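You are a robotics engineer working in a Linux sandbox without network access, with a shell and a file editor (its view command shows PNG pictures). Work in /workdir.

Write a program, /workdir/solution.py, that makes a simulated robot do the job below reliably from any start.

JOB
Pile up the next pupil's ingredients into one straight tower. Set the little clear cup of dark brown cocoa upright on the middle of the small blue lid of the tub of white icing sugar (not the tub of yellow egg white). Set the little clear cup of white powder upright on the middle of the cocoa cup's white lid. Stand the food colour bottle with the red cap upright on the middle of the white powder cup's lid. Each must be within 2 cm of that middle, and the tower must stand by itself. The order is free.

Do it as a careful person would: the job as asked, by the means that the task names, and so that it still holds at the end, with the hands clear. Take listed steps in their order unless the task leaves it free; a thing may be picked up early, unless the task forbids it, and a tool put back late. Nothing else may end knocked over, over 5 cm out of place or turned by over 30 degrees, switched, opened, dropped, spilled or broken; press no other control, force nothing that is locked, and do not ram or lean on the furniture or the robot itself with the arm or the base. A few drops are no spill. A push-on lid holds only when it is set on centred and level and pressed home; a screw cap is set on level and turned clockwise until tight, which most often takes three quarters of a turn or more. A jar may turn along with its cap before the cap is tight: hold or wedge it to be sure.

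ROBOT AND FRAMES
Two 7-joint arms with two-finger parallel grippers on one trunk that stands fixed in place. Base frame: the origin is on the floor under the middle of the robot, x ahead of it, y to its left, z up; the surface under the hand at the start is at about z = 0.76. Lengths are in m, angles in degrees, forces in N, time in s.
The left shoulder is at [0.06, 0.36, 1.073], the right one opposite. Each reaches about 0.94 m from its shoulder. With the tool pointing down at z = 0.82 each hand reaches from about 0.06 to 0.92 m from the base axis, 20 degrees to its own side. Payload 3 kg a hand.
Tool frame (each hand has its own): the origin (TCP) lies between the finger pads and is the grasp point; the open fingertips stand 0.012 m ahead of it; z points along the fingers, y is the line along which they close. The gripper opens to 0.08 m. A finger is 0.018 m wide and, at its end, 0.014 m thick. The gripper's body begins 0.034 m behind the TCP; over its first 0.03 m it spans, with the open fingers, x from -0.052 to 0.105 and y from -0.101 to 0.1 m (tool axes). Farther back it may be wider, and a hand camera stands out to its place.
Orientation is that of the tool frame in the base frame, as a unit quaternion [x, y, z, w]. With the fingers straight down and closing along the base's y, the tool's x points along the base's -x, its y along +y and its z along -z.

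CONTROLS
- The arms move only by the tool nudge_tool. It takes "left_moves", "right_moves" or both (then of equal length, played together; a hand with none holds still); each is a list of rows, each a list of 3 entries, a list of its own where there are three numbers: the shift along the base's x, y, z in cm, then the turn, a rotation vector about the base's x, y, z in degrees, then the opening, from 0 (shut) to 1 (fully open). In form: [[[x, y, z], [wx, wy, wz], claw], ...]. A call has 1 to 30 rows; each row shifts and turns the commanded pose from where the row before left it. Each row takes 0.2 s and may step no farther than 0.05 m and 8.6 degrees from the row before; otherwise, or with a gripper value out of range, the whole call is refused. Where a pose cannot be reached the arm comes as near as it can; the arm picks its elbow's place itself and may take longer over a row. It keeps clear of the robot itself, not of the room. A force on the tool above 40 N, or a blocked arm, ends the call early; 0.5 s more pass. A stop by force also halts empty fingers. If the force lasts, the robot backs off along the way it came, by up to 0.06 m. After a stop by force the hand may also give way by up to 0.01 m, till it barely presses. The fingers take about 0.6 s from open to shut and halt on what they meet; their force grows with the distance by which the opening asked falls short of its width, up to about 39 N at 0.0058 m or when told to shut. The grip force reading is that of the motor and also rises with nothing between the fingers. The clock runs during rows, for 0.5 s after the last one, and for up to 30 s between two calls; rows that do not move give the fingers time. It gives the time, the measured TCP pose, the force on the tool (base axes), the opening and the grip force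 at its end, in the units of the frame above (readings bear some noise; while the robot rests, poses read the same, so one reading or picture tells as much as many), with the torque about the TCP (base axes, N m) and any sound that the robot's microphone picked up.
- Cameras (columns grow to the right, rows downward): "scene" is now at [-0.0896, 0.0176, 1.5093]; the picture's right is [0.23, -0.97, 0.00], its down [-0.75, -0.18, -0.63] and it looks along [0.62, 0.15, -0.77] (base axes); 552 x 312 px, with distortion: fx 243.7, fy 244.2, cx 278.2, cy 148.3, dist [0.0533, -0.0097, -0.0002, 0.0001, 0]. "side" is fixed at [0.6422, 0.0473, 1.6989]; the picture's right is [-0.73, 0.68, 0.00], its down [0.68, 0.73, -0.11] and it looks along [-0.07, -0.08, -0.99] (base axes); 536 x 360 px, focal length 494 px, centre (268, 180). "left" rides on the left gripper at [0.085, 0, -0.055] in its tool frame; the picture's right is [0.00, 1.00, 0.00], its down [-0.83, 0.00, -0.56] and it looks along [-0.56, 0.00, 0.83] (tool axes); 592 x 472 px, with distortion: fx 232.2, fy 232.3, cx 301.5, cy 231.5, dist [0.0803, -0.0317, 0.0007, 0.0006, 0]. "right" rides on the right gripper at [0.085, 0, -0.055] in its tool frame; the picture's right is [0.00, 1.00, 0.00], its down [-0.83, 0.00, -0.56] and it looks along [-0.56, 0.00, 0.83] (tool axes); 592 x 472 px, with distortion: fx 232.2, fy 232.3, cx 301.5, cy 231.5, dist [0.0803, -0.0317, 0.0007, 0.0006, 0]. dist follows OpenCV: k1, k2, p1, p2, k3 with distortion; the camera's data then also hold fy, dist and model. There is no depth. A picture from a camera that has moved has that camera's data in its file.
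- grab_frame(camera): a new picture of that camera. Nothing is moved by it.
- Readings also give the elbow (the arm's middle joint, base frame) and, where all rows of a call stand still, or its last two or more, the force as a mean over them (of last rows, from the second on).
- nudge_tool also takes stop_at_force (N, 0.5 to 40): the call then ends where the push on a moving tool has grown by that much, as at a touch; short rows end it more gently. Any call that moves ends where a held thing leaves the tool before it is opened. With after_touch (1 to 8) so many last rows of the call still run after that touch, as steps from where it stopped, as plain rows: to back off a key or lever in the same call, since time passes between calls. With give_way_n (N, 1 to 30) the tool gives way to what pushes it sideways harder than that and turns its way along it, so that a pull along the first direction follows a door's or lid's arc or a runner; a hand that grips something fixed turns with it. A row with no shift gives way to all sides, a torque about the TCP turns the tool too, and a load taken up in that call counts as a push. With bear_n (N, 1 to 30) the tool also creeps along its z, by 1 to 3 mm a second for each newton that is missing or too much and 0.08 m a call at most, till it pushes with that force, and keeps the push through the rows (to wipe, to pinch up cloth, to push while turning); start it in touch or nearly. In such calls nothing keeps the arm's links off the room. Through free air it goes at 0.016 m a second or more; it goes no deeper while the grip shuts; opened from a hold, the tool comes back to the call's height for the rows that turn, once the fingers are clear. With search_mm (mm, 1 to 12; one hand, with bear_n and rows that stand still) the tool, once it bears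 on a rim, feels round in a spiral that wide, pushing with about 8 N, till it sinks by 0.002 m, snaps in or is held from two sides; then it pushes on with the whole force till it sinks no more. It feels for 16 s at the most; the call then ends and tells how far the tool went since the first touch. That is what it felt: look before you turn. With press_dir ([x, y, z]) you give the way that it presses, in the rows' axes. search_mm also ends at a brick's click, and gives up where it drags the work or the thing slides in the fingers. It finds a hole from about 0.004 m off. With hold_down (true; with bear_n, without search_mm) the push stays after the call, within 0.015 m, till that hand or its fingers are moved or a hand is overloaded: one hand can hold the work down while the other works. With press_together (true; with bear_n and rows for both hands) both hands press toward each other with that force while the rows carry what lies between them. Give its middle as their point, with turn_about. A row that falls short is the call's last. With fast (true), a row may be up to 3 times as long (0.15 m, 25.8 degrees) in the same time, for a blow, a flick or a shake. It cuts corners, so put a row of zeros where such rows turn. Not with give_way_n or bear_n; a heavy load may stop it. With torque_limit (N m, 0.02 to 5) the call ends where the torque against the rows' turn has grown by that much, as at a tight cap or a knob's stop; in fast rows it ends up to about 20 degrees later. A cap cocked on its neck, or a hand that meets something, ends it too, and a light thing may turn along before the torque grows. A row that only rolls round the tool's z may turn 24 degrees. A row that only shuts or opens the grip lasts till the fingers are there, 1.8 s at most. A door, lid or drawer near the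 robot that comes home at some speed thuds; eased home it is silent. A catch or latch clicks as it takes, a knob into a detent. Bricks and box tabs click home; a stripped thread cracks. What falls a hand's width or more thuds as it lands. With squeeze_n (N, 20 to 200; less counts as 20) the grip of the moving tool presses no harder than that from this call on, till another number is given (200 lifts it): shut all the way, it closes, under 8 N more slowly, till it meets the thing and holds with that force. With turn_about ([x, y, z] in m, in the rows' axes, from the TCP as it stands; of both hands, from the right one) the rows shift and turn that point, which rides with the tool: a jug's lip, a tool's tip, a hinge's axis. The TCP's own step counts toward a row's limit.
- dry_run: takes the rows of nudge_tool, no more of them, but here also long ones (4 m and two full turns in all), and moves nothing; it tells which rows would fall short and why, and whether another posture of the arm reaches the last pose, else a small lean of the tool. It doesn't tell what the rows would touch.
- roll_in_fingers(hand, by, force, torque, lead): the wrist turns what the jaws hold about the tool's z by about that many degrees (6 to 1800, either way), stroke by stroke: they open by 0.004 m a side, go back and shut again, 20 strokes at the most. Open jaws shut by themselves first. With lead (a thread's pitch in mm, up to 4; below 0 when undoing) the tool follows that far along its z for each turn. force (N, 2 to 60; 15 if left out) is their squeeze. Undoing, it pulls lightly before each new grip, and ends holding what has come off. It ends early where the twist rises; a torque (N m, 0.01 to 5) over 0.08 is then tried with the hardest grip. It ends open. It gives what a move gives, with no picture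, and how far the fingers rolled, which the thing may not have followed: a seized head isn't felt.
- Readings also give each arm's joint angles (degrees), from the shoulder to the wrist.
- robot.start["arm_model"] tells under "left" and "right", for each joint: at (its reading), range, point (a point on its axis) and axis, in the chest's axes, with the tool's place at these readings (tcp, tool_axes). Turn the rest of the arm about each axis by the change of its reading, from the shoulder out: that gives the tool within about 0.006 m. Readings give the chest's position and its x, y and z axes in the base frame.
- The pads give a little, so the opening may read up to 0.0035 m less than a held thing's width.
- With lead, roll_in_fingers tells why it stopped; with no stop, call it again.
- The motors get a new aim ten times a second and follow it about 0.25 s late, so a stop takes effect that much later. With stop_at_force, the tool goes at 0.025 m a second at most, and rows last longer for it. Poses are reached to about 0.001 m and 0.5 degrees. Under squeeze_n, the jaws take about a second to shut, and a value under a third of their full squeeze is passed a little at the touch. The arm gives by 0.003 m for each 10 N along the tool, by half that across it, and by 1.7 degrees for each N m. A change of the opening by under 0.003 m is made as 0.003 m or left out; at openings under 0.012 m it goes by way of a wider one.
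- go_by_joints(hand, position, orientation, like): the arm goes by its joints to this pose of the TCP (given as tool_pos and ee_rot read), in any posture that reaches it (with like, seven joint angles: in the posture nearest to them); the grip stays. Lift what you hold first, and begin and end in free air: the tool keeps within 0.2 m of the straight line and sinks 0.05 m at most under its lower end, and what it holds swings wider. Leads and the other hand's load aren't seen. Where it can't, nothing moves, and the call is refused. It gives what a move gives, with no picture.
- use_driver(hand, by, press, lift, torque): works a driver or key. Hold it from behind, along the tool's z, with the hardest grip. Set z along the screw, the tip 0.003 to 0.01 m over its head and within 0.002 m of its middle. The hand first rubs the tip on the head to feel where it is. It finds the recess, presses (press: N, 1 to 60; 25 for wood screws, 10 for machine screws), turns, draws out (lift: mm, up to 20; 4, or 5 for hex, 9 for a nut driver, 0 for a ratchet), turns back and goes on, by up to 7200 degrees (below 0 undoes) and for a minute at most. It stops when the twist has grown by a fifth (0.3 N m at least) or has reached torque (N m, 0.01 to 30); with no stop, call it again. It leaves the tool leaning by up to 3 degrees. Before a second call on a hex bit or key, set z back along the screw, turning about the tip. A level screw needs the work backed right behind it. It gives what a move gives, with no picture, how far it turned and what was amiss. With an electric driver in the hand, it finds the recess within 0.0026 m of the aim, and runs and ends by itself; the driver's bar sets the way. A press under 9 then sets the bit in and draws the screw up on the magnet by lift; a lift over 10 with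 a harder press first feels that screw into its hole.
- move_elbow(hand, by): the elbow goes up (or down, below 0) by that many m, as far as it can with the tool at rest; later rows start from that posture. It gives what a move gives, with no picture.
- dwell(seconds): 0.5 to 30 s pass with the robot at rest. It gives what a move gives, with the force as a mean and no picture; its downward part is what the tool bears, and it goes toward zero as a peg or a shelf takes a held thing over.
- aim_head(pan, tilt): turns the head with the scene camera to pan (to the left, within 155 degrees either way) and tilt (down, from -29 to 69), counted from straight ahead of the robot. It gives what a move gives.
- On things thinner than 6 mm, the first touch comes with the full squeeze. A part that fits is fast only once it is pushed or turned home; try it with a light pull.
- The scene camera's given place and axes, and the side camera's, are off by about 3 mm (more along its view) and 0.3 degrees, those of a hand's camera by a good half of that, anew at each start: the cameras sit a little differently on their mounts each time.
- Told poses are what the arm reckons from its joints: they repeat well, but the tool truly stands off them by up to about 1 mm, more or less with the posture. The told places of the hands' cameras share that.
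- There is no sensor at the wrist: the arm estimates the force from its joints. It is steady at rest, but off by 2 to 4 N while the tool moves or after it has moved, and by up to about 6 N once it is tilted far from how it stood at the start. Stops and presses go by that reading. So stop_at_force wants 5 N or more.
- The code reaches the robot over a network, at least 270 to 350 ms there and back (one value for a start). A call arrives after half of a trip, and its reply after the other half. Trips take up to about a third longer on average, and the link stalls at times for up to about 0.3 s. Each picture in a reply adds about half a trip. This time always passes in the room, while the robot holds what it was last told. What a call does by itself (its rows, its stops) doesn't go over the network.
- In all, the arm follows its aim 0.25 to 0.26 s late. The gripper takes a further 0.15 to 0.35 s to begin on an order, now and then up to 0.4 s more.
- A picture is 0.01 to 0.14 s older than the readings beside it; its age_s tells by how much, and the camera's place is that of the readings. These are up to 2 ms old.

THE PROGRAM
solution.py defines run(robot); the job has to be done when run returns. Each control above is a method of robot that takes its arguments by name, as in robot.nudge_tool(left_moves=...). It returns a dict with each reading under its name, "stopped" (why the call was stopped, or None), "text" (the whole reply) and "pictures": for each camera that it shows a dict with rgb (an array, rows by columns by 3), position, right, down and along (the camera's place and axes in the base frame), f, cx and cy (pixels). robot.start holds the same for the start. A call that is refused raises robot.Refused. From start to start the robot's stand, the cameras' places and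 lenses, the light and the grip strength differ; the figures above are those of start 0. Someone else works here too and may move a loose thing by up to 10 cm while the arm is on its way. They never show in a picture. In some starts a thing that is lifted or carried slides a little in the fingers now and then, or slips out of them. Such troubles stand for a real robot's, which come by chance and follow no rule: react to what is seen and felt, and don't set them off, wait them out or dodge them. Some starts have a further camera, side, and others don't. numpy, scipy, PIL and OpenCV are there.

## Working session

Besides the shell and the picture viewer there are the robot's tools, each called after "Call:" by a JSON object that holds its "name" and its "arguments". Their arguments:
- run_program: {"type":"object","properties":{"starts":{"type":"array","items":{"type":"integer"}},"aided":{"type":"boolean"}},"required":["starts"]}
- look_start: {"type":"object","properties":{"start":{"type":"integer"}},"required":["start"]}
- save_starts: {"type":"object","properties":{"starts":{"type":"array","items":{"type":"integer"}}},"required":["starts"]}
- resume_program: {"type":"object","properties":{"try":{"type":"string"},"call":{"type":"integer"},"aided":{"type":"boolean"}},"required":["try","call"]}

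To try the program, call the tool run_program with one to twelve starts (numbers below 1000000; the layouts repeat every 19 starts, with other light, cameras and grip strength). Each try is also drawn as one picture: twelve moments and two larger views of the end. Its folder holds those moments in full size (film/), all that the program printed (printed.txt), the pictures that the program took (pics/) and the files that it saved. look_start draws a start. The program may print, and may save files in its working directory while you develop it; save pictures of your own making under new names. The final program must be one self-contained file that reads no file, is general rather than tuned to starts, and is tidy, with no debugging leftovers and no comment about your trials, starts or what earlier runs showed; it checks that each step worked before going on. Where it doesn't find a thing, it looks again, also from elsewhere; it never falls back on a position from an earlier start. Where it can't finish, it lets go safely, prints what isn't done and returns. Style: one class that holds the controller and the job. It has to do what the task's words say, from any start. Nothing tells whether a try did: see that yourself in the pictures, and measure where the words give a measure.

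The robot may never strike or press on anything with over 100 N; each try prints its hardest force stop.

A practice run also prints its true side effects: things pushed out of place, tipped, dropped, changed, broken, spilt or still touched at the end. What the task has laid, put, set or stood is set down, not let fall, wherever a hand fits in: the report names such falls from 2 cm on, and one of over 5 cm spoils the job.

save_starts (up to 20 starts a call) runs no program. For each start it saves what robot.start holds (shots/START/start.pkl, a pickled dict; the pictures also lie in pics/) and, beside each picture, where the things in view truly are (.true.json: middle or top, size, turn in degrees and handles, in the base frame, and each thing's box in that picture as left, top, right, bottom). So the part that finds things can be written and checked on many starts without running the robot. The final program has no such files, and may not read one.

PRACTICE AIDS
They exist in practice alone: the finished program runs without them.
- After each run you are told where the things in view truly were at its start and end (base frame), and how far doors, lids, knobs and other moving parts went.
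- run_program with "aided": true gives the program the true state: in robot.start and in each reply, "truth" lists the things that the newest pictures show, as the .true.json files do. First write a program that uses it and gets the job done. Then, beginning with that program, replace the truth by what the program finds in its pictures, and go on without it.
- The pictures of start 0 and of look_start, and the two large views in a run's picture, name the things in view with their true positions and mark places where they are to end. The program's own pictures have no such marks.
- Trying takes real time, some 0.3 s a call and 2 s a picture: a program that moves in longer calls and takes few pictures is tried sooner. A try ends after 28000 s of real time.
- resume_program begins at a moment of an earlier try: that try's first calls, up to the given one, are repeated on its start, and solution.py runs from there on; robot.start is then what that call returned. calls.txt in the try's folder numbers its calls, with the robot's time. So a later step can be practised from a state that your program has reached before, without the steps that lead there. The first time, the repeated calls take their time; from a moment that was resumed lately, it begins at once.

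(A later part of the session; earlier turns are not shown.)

View /workdir/runs/027_start300/film.png

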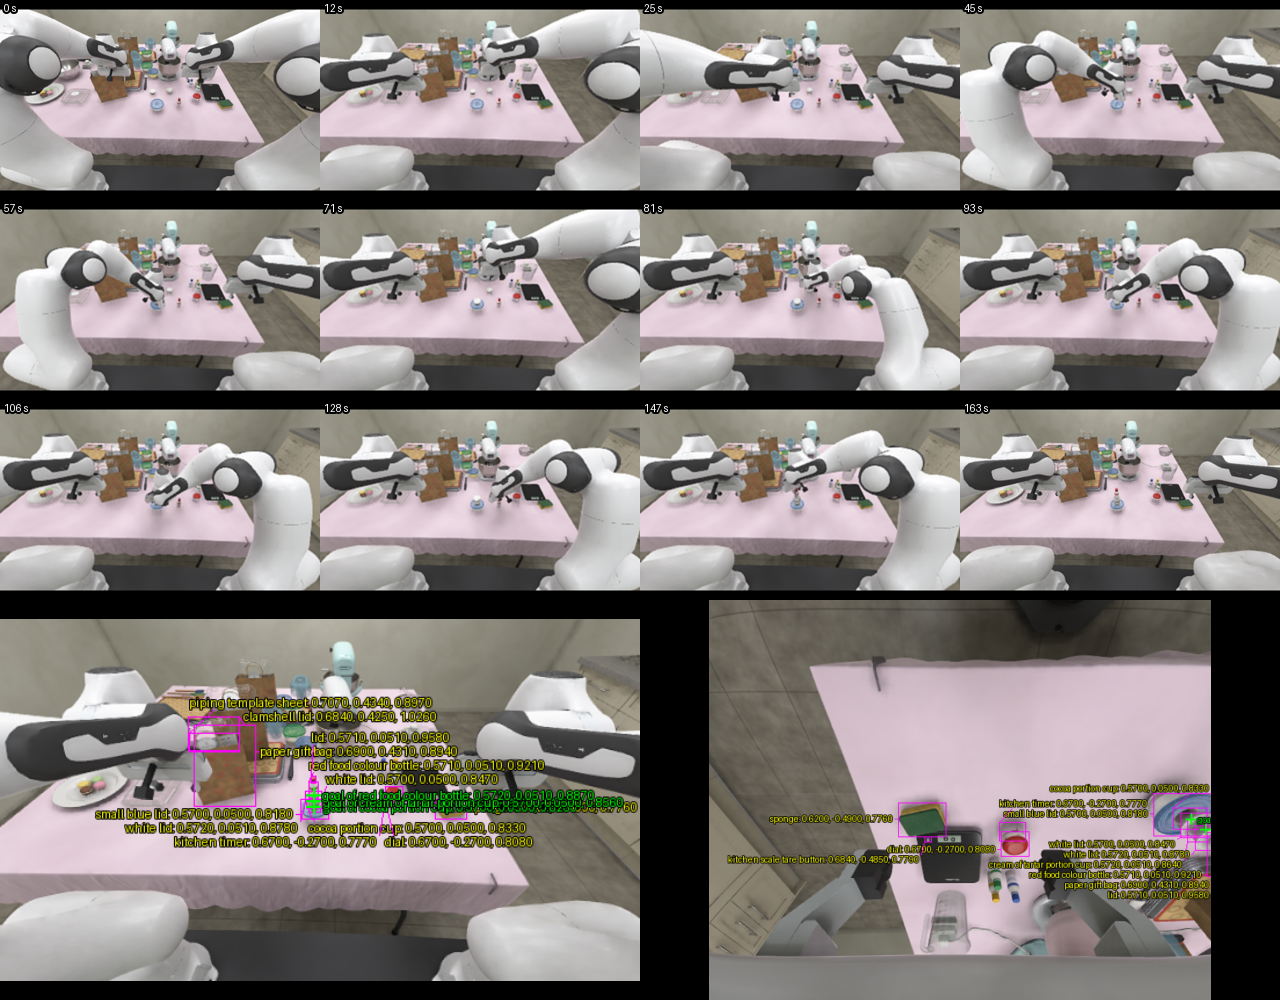

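```bash
cd /workdir && for s in 300 301 302 303 304 305 306 307 308 309; do echo "== $s"; cmp runs/027_start$s/solution.py solution.py && cat runs/027_start$s/printed.txt | tail -5; done; ls runs | wc -l; ls runs | tr '\n' ' '; for d in runs/*start20[0-3]; do echo "== $d"; tail -12 $d/printed.txt; done
```

```text
== 300
The tower stands.
== 301
The tower stands.
== 302
The tower stands.
== 303
The tower stands.
== 304
The tower stands.
== 305
The tower stands.
== 306
The tower stands.
== 307
The tower stands.
== 308
The tower stands.
== 309
The tower stands.
97
002_start2 003_start2 004_start100 004_start101 004_start102 004_start103 004_start104 004_start105 004_start106 004_start107 005_start103 005_start104 005_start2 006_start200 006_start201 006_start202 006_start203 007_start203 008_start203 009_start203 010_start200 011_start200 012_start200 012_start201 012_start202 012_start203 013_start103 013_start104 013_start2 014_start103 014_start104 014_start2 015_start200 015_start202 015_start203 016_start204 016_start205 016_start206 016_start207 016_start208 016_start209 016_start210 016_start211 017_start200 017_start201 017_start202 017_start206 018_start200 018_start201 018_start202 018_start203 018_start205 018_start207 019_start202 019_start203 019_start206 019_start210 020_start200 020_start201 020_start202 020_start203 020_start205 020_start207 021_start203 022_start200 023_start200 023_start201 023_start202 023_start203 023_start206 023_start207 024_start205 024_start206 024_start208 024_start210 025_start200 025_start202 025_start203 025_start206 025_start208 025_start211 026_start201 026_start202 026_start204 026_start206 026_start207 026_start209 027_start300 027_start301 027_start302 027_start303 027_start304 027_start305 027_start306 027_start307 027_start308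 027_start309 == runs/006_start200
The tower stands.
== runs/006_start201
The tower stands.
== runs/006_start202
The tower stands.
== runs/006_start203
Setback: the red food colour bottle is not in sight
Setback: the red food colour bottle is not in sight
Standing up the red food colour bottle: it lies on its side.
Setback: the right hand does not reach the place
Setback: the red food colour bottle is not in sight
Standing up the red food colour bottle: it lies on its side.
Setback: the right hand does not reach the place
Setback: the red food colour bottle is not in sight
Setback: the red food colour bottle is not in sight
Standing up the red food colour bottle: it lies on its side.
Setback: the right hand does not reach the place
Not done: the red food colour bottle was not seen in its place on the tower.
== runs/007_start203
Traceback (most recent call last):
  File "solution.py", line 657, in run
    b.set_claw([claw + 0.02, claw + 0.02, claw + 0.06]); rep("a")
                                                         ~~~^^^^^
  File "solution.py", line 656, in rep
    print(tag, r["right_gripper_width"], r["right_tool_pos"], [(x.get("middle"), x.get("tilt")) for x in t])
               ~^^^^^^^^^^^^^^^^^^^^^^^
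KeyError: 'right_gripper_width'
== runs/008_start203
0 0.0188 [0.5195, 0.0497, 0.9576] 33.4 [([0.521, 0.051, 0.863], 0), ([0.522, 0.052, 0.921], 1), ([0.521, 0.052, 0.958], 1)]
a 0.0238 [0.5194, 0.0492, 0.9576] 0.2 [([0.521, 0.051, 0.863], 0), ([0.521, 0.052, 0.922], 3), ([0.52, 0.053, 0.959], 3)]
a2 0.0238 [0.5194, 0.0492, 0.9576] 0.2 [([0.521, 0.051, 0.863], 0), ([0.521, 0.052, 0.922], 3), ([0.52, 0.053, 0.959], 3)]
b1 0.0268 [0.5194, 0.0493, 0.9573] 0.0 [([0.521, 0.051, 0.863], 1), ([0.521, 0.053, 0.921], 4), ([0.519, 0.054, 0.958], 4)]
b2 0.0298 [0.5194, 0.0493, 0.9575] 0.0 [([0.521, 0.051, 0.863], 1), ([0.52, 0.053, 0.922], 5), ([0.518, 0.055, 0.959], 5)]
b3 0.0328 [0.5194, 0.0493, 0.9576] 0.0 [([0.521, 0.051, 0.864], 1), ([0.52, 0.053, 0.922], 6), ([0.517, 0.056, 0.959], 6)]
b4 0.0378 [0.5194, 0.0493, 0.9576] 0.0 [([0.521, 0.051, 0.864], 1), ([0.518, 0.055, 0.922], 7), ([0.515, 0.058, 0.959], 7)]
b5 0.0428 [0.5194, 0.0493, 0.9576] 0.1 [([0.52, 0.051, 0.864], 1), ([0.516, 0.057, 0.922], 6), ([0.514, 0.06, 0.959], 6)]
b6 0.0508 [0.5194, 0.0493, 0.9576] 0.0 [([0.52, 0.052, 0.864], 2), ([0.513, 0.061, 0.922], 5), ([0.511, 0.063, 0.959], 5)]
c 0.0798 [0.5194, 0.0493, 0.9575] 0.0 [([0.517, 0.056, 0.864], 1), ([0.508, 0.068, 0.921], 0), ([0.507, 0.068, 0.958], 0)]
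== runs/009_start203
20 0.078 0 0.019 tilt 0 0 0 dy 0.0 0.0
35 0.078 0 0.0188 tilt 1 3 3 dy -0.0042 -0.0291
20 0.078 1 0.0202 tilt 2 0 0 dy -0.0001 -0.0001
35 0.078 1 0.0188 tilt 0 0 0 dy -0.0022 -0.0022
20 0.08 1 0.0192 tilt 0 0 0 dy 0.0 0.0
35 0.08 1 0.019 tilt 0 0 0 dy 0.0 0.0
35 0.076 1 0.019 tilt 0 0 0 dy 0.0 0.0
20 0.078 1 0.0192 tilt 0 0 0 dy 0.0 0.0
== runs/010_start200
0 0.0497 [([0.624, 0.054, 0.833], 0), ([0.624, 0.054, 0.818], 0), ([0.625, 0.053, 0.864], 1)]
a 0.0546 [([0.624, 0.054, 0.833], 0), ([0.624, 0.054, 0.818], 0), ([0.627, 0.052, 0.864], 1)]
0.12 0.0595 [([0.624, 0.054, 0.833], 0), ([0.624, 0.054, 0.818], 0), ([0.628, 0.05, 0.864], 1)]
0.18 0.0644 [([0.624, 0.054, 0.833], 0), ([0.624, 0.054, 0.818], 0), ([0.629, 0.05, 0.864], 1)]
0.24 0.0686 [([0.624, 0.054, 0.833], 0), ([0.624, 0.054, 0.818], 0), ([0.629, 0.049, 0.864], 1)]
0.3 0.0735 [([0.624, 0.054, 0.833], 0), ([0.624, 0.054, 0.818], 0), ([0.629, 0.05, 0.864], 0)]
0.4 0.0794 [([0.624, 0.054, 0.833], 0), ([0.624, 0.054, 0.818], 0), ([0.629, 0.05, 0.864], 0)]
up 0.0794 [([0.624, 0.054, 0.833], 0), ([0.624, 0.054, 0.818], 0), ([0.629, 0.05, 0.864], 0)]
== runs/011_start200
0 0.0493 [([0.621, 0.051, 0.833], 0), ([0.62, 0.05, 0.818], 0)]
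a 0.0542 [([0.621, 0.051, 0.833], 0), ([0.62, 0.05, 0.818], 0)]
0.12 0.0584 [([0.621, 0.051, 0.833], 0), ([0.62, 0.05, 0.818], 0)]
0.18 0.0633 [([0.621, 0.051, 0.833], 0), ([0.62, 0.05, 0.818], 0)]
0.24 0.0683 [([0.621, 0.051, 0.833], 0), ([0.62, 0.05, 0.818], 0)]
0.3 0.0731 [([0.622, 0.052, 0.833], 0), ([0.621, 0.051, 0.818], 0)]
0.4 0.0801 [([0.622, 0.052, 0.833], 0), ([0.621, 0.051, 0.818], 0)]
up 0.0801 [([0.622, 0.052, 0.833], 0), ([0.621, 0.051, 0.818], 0)]
== runs/012_start200
== runs/012_start201
== runs/012_start202
== runs/012_start203
== runs/015_start200
== runs/015_start202
== runs/015_start203
== runs/017_start200
laid at [ 0.6295 -0.0963  0.778 ] 38 [0.603, -0.12, 0.776] tilt 91 yaw -49.0
Standing up the red food colour bottle: it lies on its side.
standing at [ 0.56 -0.05  0.76] [0.56, -0.049, 0.801] tilt 0 yaw -69.0
laid at [ 0.5971 -0.1303  0.778 ] 173 [0.632, -0.135, 0.776] tilt 90 yaw 82.0
Standing up the red food colour bottle: it lies on its side.
standing at [ 0.56 -0.1   0.76] [0.559, -0.1, 0.801] tilt 0 yaw -72.0
laid at [ 0.612  -0.1371  0.778 ] -143 [0.642, -0.114, 0.776] tilt 90 yaw 124.0
Standing up the red food colour bottle: it lies on its side.
standing at [ 0.56 -0.15  0.76] [0.56, -0.148, 0.801] tilt 0 yaw -72.0
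laid at [ 0.632  -0.0657  0.778 ] 86 [0.631, -0.102, 0.776] tilt 90 yaw -5.0
Standing up the red food colour bottle: it lies on its side.
standing at [ 0.56 -0.05  0.76] [0.561, -0.049, 0.801] tilt 0 yaw -66.0
== runs/017_start201
standing at [ 0.6004 -0.121   0.76  ] [0.6, -0.12, 0.801] tilt 0 yaw -90.0
laid at [ 0.6175 -0.0926  0.778 ] 32 [0.586, -0.111, 0.776] tilt 90 yaw -58.0
Standing up the red food colour bottle: it lies on its side.
standing at [ 0.52 -0.1   0.76] [0.524, -0.098, 0.801] tilt 0 yaw -109.0
laid at [ 0.5558 -0.1064  0.778 ] 87 [0.553, -0.141, 0.776] tilt 90 yaw -3.0
Standing up the red food colour bottle: it lies on its side.
trouble stopped in row 5 (right hand): the held thing left the tool; the commanded pose is now the measured one
Standing up the red food colour bottle: it lies on its side.
standing at [ 0.52 -0.05  0.76] [0.529, -0.044, 0.801] tilt 0 yaw -84.0
laid at [ 0.5482 -0.1154  0.778 ] 179 [0.583, -0.115, 0.776] tilt 90 yaw 88.0
Standing up the red food colour bottle: it lies on its side.
trouble stopped in row 11 (right hand): the held thing left the tool; the commanded pose is now the measured one
== runs/017_start202
laid at [ 0.5336 -0.1599  0.778 ] 171 [0.571, -0.163, 0.776] tilt 90 yaw 82.0
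Standing up the red food colour bottle: it lies on its side.
standing at [ 0.52 -0.1   0.76] [0.519, -0.1, 0.801] tilt 0 yaw -76.0
laid at [ 0.5367 -0.1585  0.778 ] 108 [0.548, -0.191, 0.776] tilt 91 yaw 18.0
Standing up the red food colour bottle: it lies on its side.
standing at [ 0.52 -0.1   0.76] [0.522, -0.101, 0.801] tilt 0 yaw -72.0
laid at [ 0.5499 -0.2082  0.778 ] -76 [0.541, -0.173, 0.776] tilt 90 yaw -165.0
Standing up the red food colour bottle: it lies on its side.
standing at [ 0.56 -0.25  0.76] [0.563, -0.252, 0.801] tilt 0 yaw -95.0
laid at [ 0.6004 -0.1939  0.778 ] 0 [0.565, -0.194, 0.776] tilt 90 yaw -90.0
Standing up the red food colour bottle: it lies on its side.
standing at [ 0.52 -0.1   0.76] [0.521, -0.101, 0.801] tilt 0 yaw -79.0
== runs/018_start200
Setback: the white powder cup is not where it was looked for
Setback: the white powder cup is not where it was looked for
Setback: the white powder cup is not where it was looked for
Setback: the white powder cup is not where it was looked for
Setback: the white powder cup is not where it was looked for
Setback: the white powder cup is not where it was looked for
Setback: the white powder cup is not where it was looked for
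Setback: the white powder cup is not where it was looked for
Setback: the white powder cup is not where it was looked for
Setback: the white powder cup is not where it was looked for
Not done: the white powder cup was not seen in its place on the tower.
Not done: the red food colour bottle was not seen in its place on the tower.
== runs/018_start201
toppled toward 98
Setting the white powder cup again: it is off the middle.
Picking up the red food colour bottle: it lies on its side.
Picking up the red food colour bottle: it lies on its side.
The tower stands.
== runs/018_start202
Setback: the fingers did not close on the white powder cup
Setback: the white powder cup is not where it was looked for
Setback: the fingers did not close on the white powder cup
Setback: the white powder cup is not where it was looked for
Setback: the fingers did not close on the white powder cup
Setback: the fingers did not close on the white powder cup
Setback: the white powder cup is not where it was looked for
Setback: the white powder cup is not in sight
Setback: the white powder cup is not where it was looked for
Setback: the fingers did not close on the white powder cup
Not done: the white powder cup was not seen in its place on the tower.
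Not done: the red food colour bottle was not seen in its place on the tower.
== runs/018_start203
Setback: the white powder cup is not where it was looked for
Setback: the white powder cup is not in sight
Setback: the white powder cup is not in sight
Setback: the white powder cup is not where it was looked for
Setback: the white powder cup is not where it was looked for
Setback: the white powder cup is not where it was looked for
Setback: the white powder cup is not in sight
Setback: the white powder cup is not where it was looked for
Setback: the white powder cup is not where it was looked for
Setback: the white powder cup is not where it was looked for
Not done: the white powder cup was not seen in its place on the tower.
Not done: the red food colour bottle was not seen in its place on the tower.
== runs/019_start202
== runs/019_start203
== runs/020_start200
toppled toward 120
Picking up the red food colour bottle: it lies on its side.
Picking up the red food colour bottle: it lies on its side.
The tower stands.
== runs/020_start201
Setback: the red food colour bottle is not in sight
Setback: the red food colour bottle is not in sight
Picking up the red food colour bottle: it lies on its side.
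Setback: the hand met something on its way down to the fallen bottle
Picking up the red food colour bottle: it lies on its side.
Setback: the hand met something on its way down to the fallen bottle
Setback: the red food colour bottle is not in sight
Setback: the red food colour bottle is not in sight
Setback: the red food colour bottle is not in sight
Picking up the red food colour bottle: it lies on its side.
Setback: the hand met something on its way down to the fallen bottle
Not done: the red food colour bottle was not seen in its place on the tower.
== runs/020_start202
Setback: the red food colour bottle does not lie where it was looked for
Picking up the red food colour bottle: it lies on its side.
Setback: the red food colour bottle does not lie where it was looked for
Picking up the red food colour bottle: it lies on its side.
Setback: the red food colour bottle does not lie where it was looked for
Setback: the red food colour bottle is not in sight
Setback: the red food colour bottle is not in sight
Picking up the red food colour bottle: it lies on its side.
Setback: the red food colour bottle does not lie where it was looked for
Picking up the red food colour bottle: it lies on its side.
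Setback: the red food colour bottle does not lie where it was looked for
Not done: the red food colour bottle was not seen in its place on the tower.
== runs/020_start203
Picking up the red food colour bottle: it lies on its side.
Setback: no footing was felt for the fallen bottle
Picking up the red food colour bottle: it lies on its side.
Setback: no footing was felt for the fallen bottle
Picking up the red food colour bottle: it lies on its side.
Setback: no footing was felt for the fallen bottle
Picking up the red food colour bottle: it lies on its side.
Setback: no footing was felt for the fallen bottle
Picking up the red food colour bottle: it lies on its side.
Setback: no footing was felt for the fallen bottle
Picking up the red food colour bottle: it lies on its side.
The tower stands.
== runs/021_start203
over [ 0.523 -0.197  1.002 19.866 52.219 -0.252] [18.4, -2.8, 1.0, 163.2, -0.3, -32.6, -0.1] [0.1231, -0.3379, 1.393]
   dry: right hand would fall short: row 1, 2, 3, 4, 5, 6 (row 1: joint 6 at its end (1 is at the shoulder); short by 0.02 m and 1.0 degrees; another posture of the arm reaches the last pose)
  down [ 0.521 -0.197  0.999 19.947 52.201 -0.417] [18.4, -2.6, 1.1, 163.5, 0.1, -33.1, -0.3] [0.1241, -0.3371, 1.392]
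over [ 0.495 -0.18   1.002 22.764 52.095 -0.345] [19.6, -5.8, 2.6, 166.8, -0.6, -33.1, 0.4] [0.106, -0.34, 1.3959]
   dry: right hand would fall short: row 1, 2, 3, 4, 5, 6 (row 1: joint 6 at its end (1 is at the shoulder); short by 0.024 m and 0.0 degrees; another posture of the arm reaches the last pose)
  down [ 0.493 -0.178  1.    22.971 51.854  0.254] [19.7, -5.6, 2.2, 166.8, -2.2, -33.0, 1.4] [0.107, -0.3401, 1.3959]
over [ 0.474 -0.183  1.003 22.759 51.713  0.382] [26.8, -9.4, -3.5, 170.4, 0.6, -32.8, -0.7] [0.0889, -0.3512, 1.3981]
   dry: right hand would fall short: row 1, 2, 3, 4, 5, 6 (row 1: joint 6 at its end (1 is at the shoulder); short by 0.024 m and 0.0 degrees; another posture of the arm reaches the last pose)
  down [ 0.473 -0.186  1.001 22.847 51.391 -0.109] [26.5, -9.3, -2.9, 170.6, 1.9, -32.8, -1.4] [0.0889, -0.3499, 1.398]
over [ 0.621 -0.2    1.    15.298 54.875  0.481] [15.2, 10.4, 1.0, 146.8, 0.8, -32.0, -0.4] [0.1929, -0.3219, 1.369]
   dry: right hand would fall short: row 1, 2, 3, 4, 5, 6 (row 1: joint 6 at its end (1 is at the shoulder); short by 0.019 m and 1.0 degrees; another posture of the arm reaches the last pose)
  down [ 0.62  -0.2    0.993 15.722 54.775 -0.122] [15.6, 11.5, 0.8, 146.7, 1.6, -33.0, -1.1] [0.1981, -0.3201, 1.3662]
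== runs/022_start200
0.56 -0.24 -45 True True flat [5, -1, 8, 131, 0, 50, 45] over [-63, -46, 83, 152, -22, 2, 85] down [-81, -64, 110, 149, -14, -12, 98]
0.56 -0.24 -25 False False flat [-42, -1, 56, 131, 2, 50, 24] over [-70, -37, 89, 158, -2, -22, 48] down [-88, -45, 112, 156, 5, -33, 53]
0.56 -0.24 0 True True flat [-43, -1, 56, 131, 1, 50, -1] over [-63, -44, 84, 146, 135, 28, -98] down [-82, -58, 110, 144, 162, 41, -108]
0.56 -0.24 25 True True flat [-78, -30, 87, 128, 35, 59, -50] over [-46, -14, 59, 146, 116, 32, -125] down [-40, 25, 48, 138, 142, 24, -180]
0.56 -0.24 45 True True flat [-77, -24, 88, 129, 29, 56, -66] over [-48, -9, 53, 144, 93, 46, -127] down [-44, 27, 49, 138, 103, 27, -159]
0.48 -0.2 -45 True True flat [-59, -47, 74, 139, 50, 67, 8] over [-44, -74, 94, 156, 75, 19, 15] down [-56, -78, 121, 146, 106, 9, 4]
0.48 -0.2 -25 True True flat [-57, -42, 74, 140, 46, 64, -9] over [-45, -61, 91, 153, 122, 12, -51] down [-54, -82, 116, 147, 151, 21, -52]
0.48 -0.2 0 False True flat [-52, -33, 70, 140, 37, 58, -28] over [-38, -40, 71, 156, 138, 24, -106] down [-56, -75, 110, 157, 164, 48, -88]
0.48 -0.2 25 True True flat [-62, -53, 75, 138, 54, 72, -65] over [-45, -45, 64, 161, 118, 56, -112] down [-80, -37, 104, 157, 142, 62, -136]
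0.48 -0.2 45 True True flat [-58, -45, 74, 139, 47, 66, -80] over [-44, -28, 52, 156, 97, 62, -126] down [-48, 19, 58, 149, 107, 31, -163]
== runs/023_start200
toppled toward 120
Picking up the red food colour bottle: it lies on its side.
Picking up the red food colour bottle: it lies on its side.
The tower stands.
== runs/023_start201
toppled toward 98
Picking up the red food colour bottle: it lies on its side.
Setback: stopped in row 4 (right hand): the held thing left the tool; the commanded pose is now the measured one
Picking up the red food colour bottle: it lies on its side.
Picking up the red food colour bottle: it lies on its side.
Setback: stopped in row 9 (right hand): the held thing left the tool; the commanded pose is now the measured one
Picking up the red food colour bottle: it lies on its side.
The tower stands.
== runs/023_start202
toppled toward 42
Picking up the red food colour bottle: it lies on its side.
Picking up the red food colour bottle: it lies on its side.
The tower stands.
== runs/023_start203
toppled toward 146
Picking up the red food colour bottle: it lies on its side.
Setback: the red food colour bottle is not in sight
Picking up the red food colour bottle: it lies on its side.
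The tower stands.
== runs/025_start200
moved the cocoa cup to [0.7318 0.039 ]
pushed the tub to about [ 0.5945 -0.0366]
Setback: the cocoa cup is not where it was looked for
moved the white powder cup to [ 0.8112 -0.1383]
Setback: the white powder cup is not where it was looked for
moved the red food colour bottle to [ 0.7356 -0.1305]
Setback: the red food colour bottle is not where it was looked for
The tower stands.
== runs/025_start202
Setback: the cocoa cup is not in sight
Setback: the cocoa cup is not in sight
Setback: the cocoa cup is not in sight
Setback: the cocoa cup is not in sight
Setback: the cocoa cup is not in sight
Setback: the cocoa cup is not in sight
Setback: the cocoa cup is not in sight
Setback: the cocoa cup is not in sight
Setback: the cocoa cup is not in sight
Not done: the cocoa cup was not seen in its place on the tower.
Not done: the white powder cup was not seen in its place on the tower.
Not done: the red food colour bottle was not seen in its place on the tower.
== runs/025_start203
moved the cocoa cup to [0.6334 0.1419]
pushed the tub to about [0.4382 0.0966]
Setback: the cocoa cup is not where it was looked for
moved the white powder cup to [ 0.7192 -0.1226]
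Setback: the white powder cup is not where it was looked for
Setback: the icing sugar tub is not where it was looked for
moved the red food colour bottle to [ 0.5073 -0.049 ]
Setback: the red food colour bottle is not where it was looked for
Setback: the icing sugar tub is not where it was looked for
The tower stands.
== runs/026_start201
moved the cocoa cup to [0.6587 0.1075]
pushed the tub to about [0.5274 0.1039]
Setback: the cocoa cup is not where it was looked for
moved the white powder cup to [ 0.8275 -0.0698]
Setback: the white powder cup is not where it was looked for
Setback: the icing sugar tub is not where it was looked for
moved the red food colour bottle to [ 0.5576 -0.0705]
Setback: the red food colour bottle is not where it was looked for
The tower stands.
== runs/026_start202
moved the cocoa cup to [0.7787 0.1125]
pushed the tub to about [ 0.5901 -0.0644]
Setback: the cocoa cup is not where it was looked for
moved the white powder cup to [ 0.7437 -0.0323]
Setback: the white powder cup is not where it was looked for
moved the red food colour bottle to [ 0.5471 -0.2501]
Setback: the red food colour bottle is not where it was looked for
The tower stands.
```

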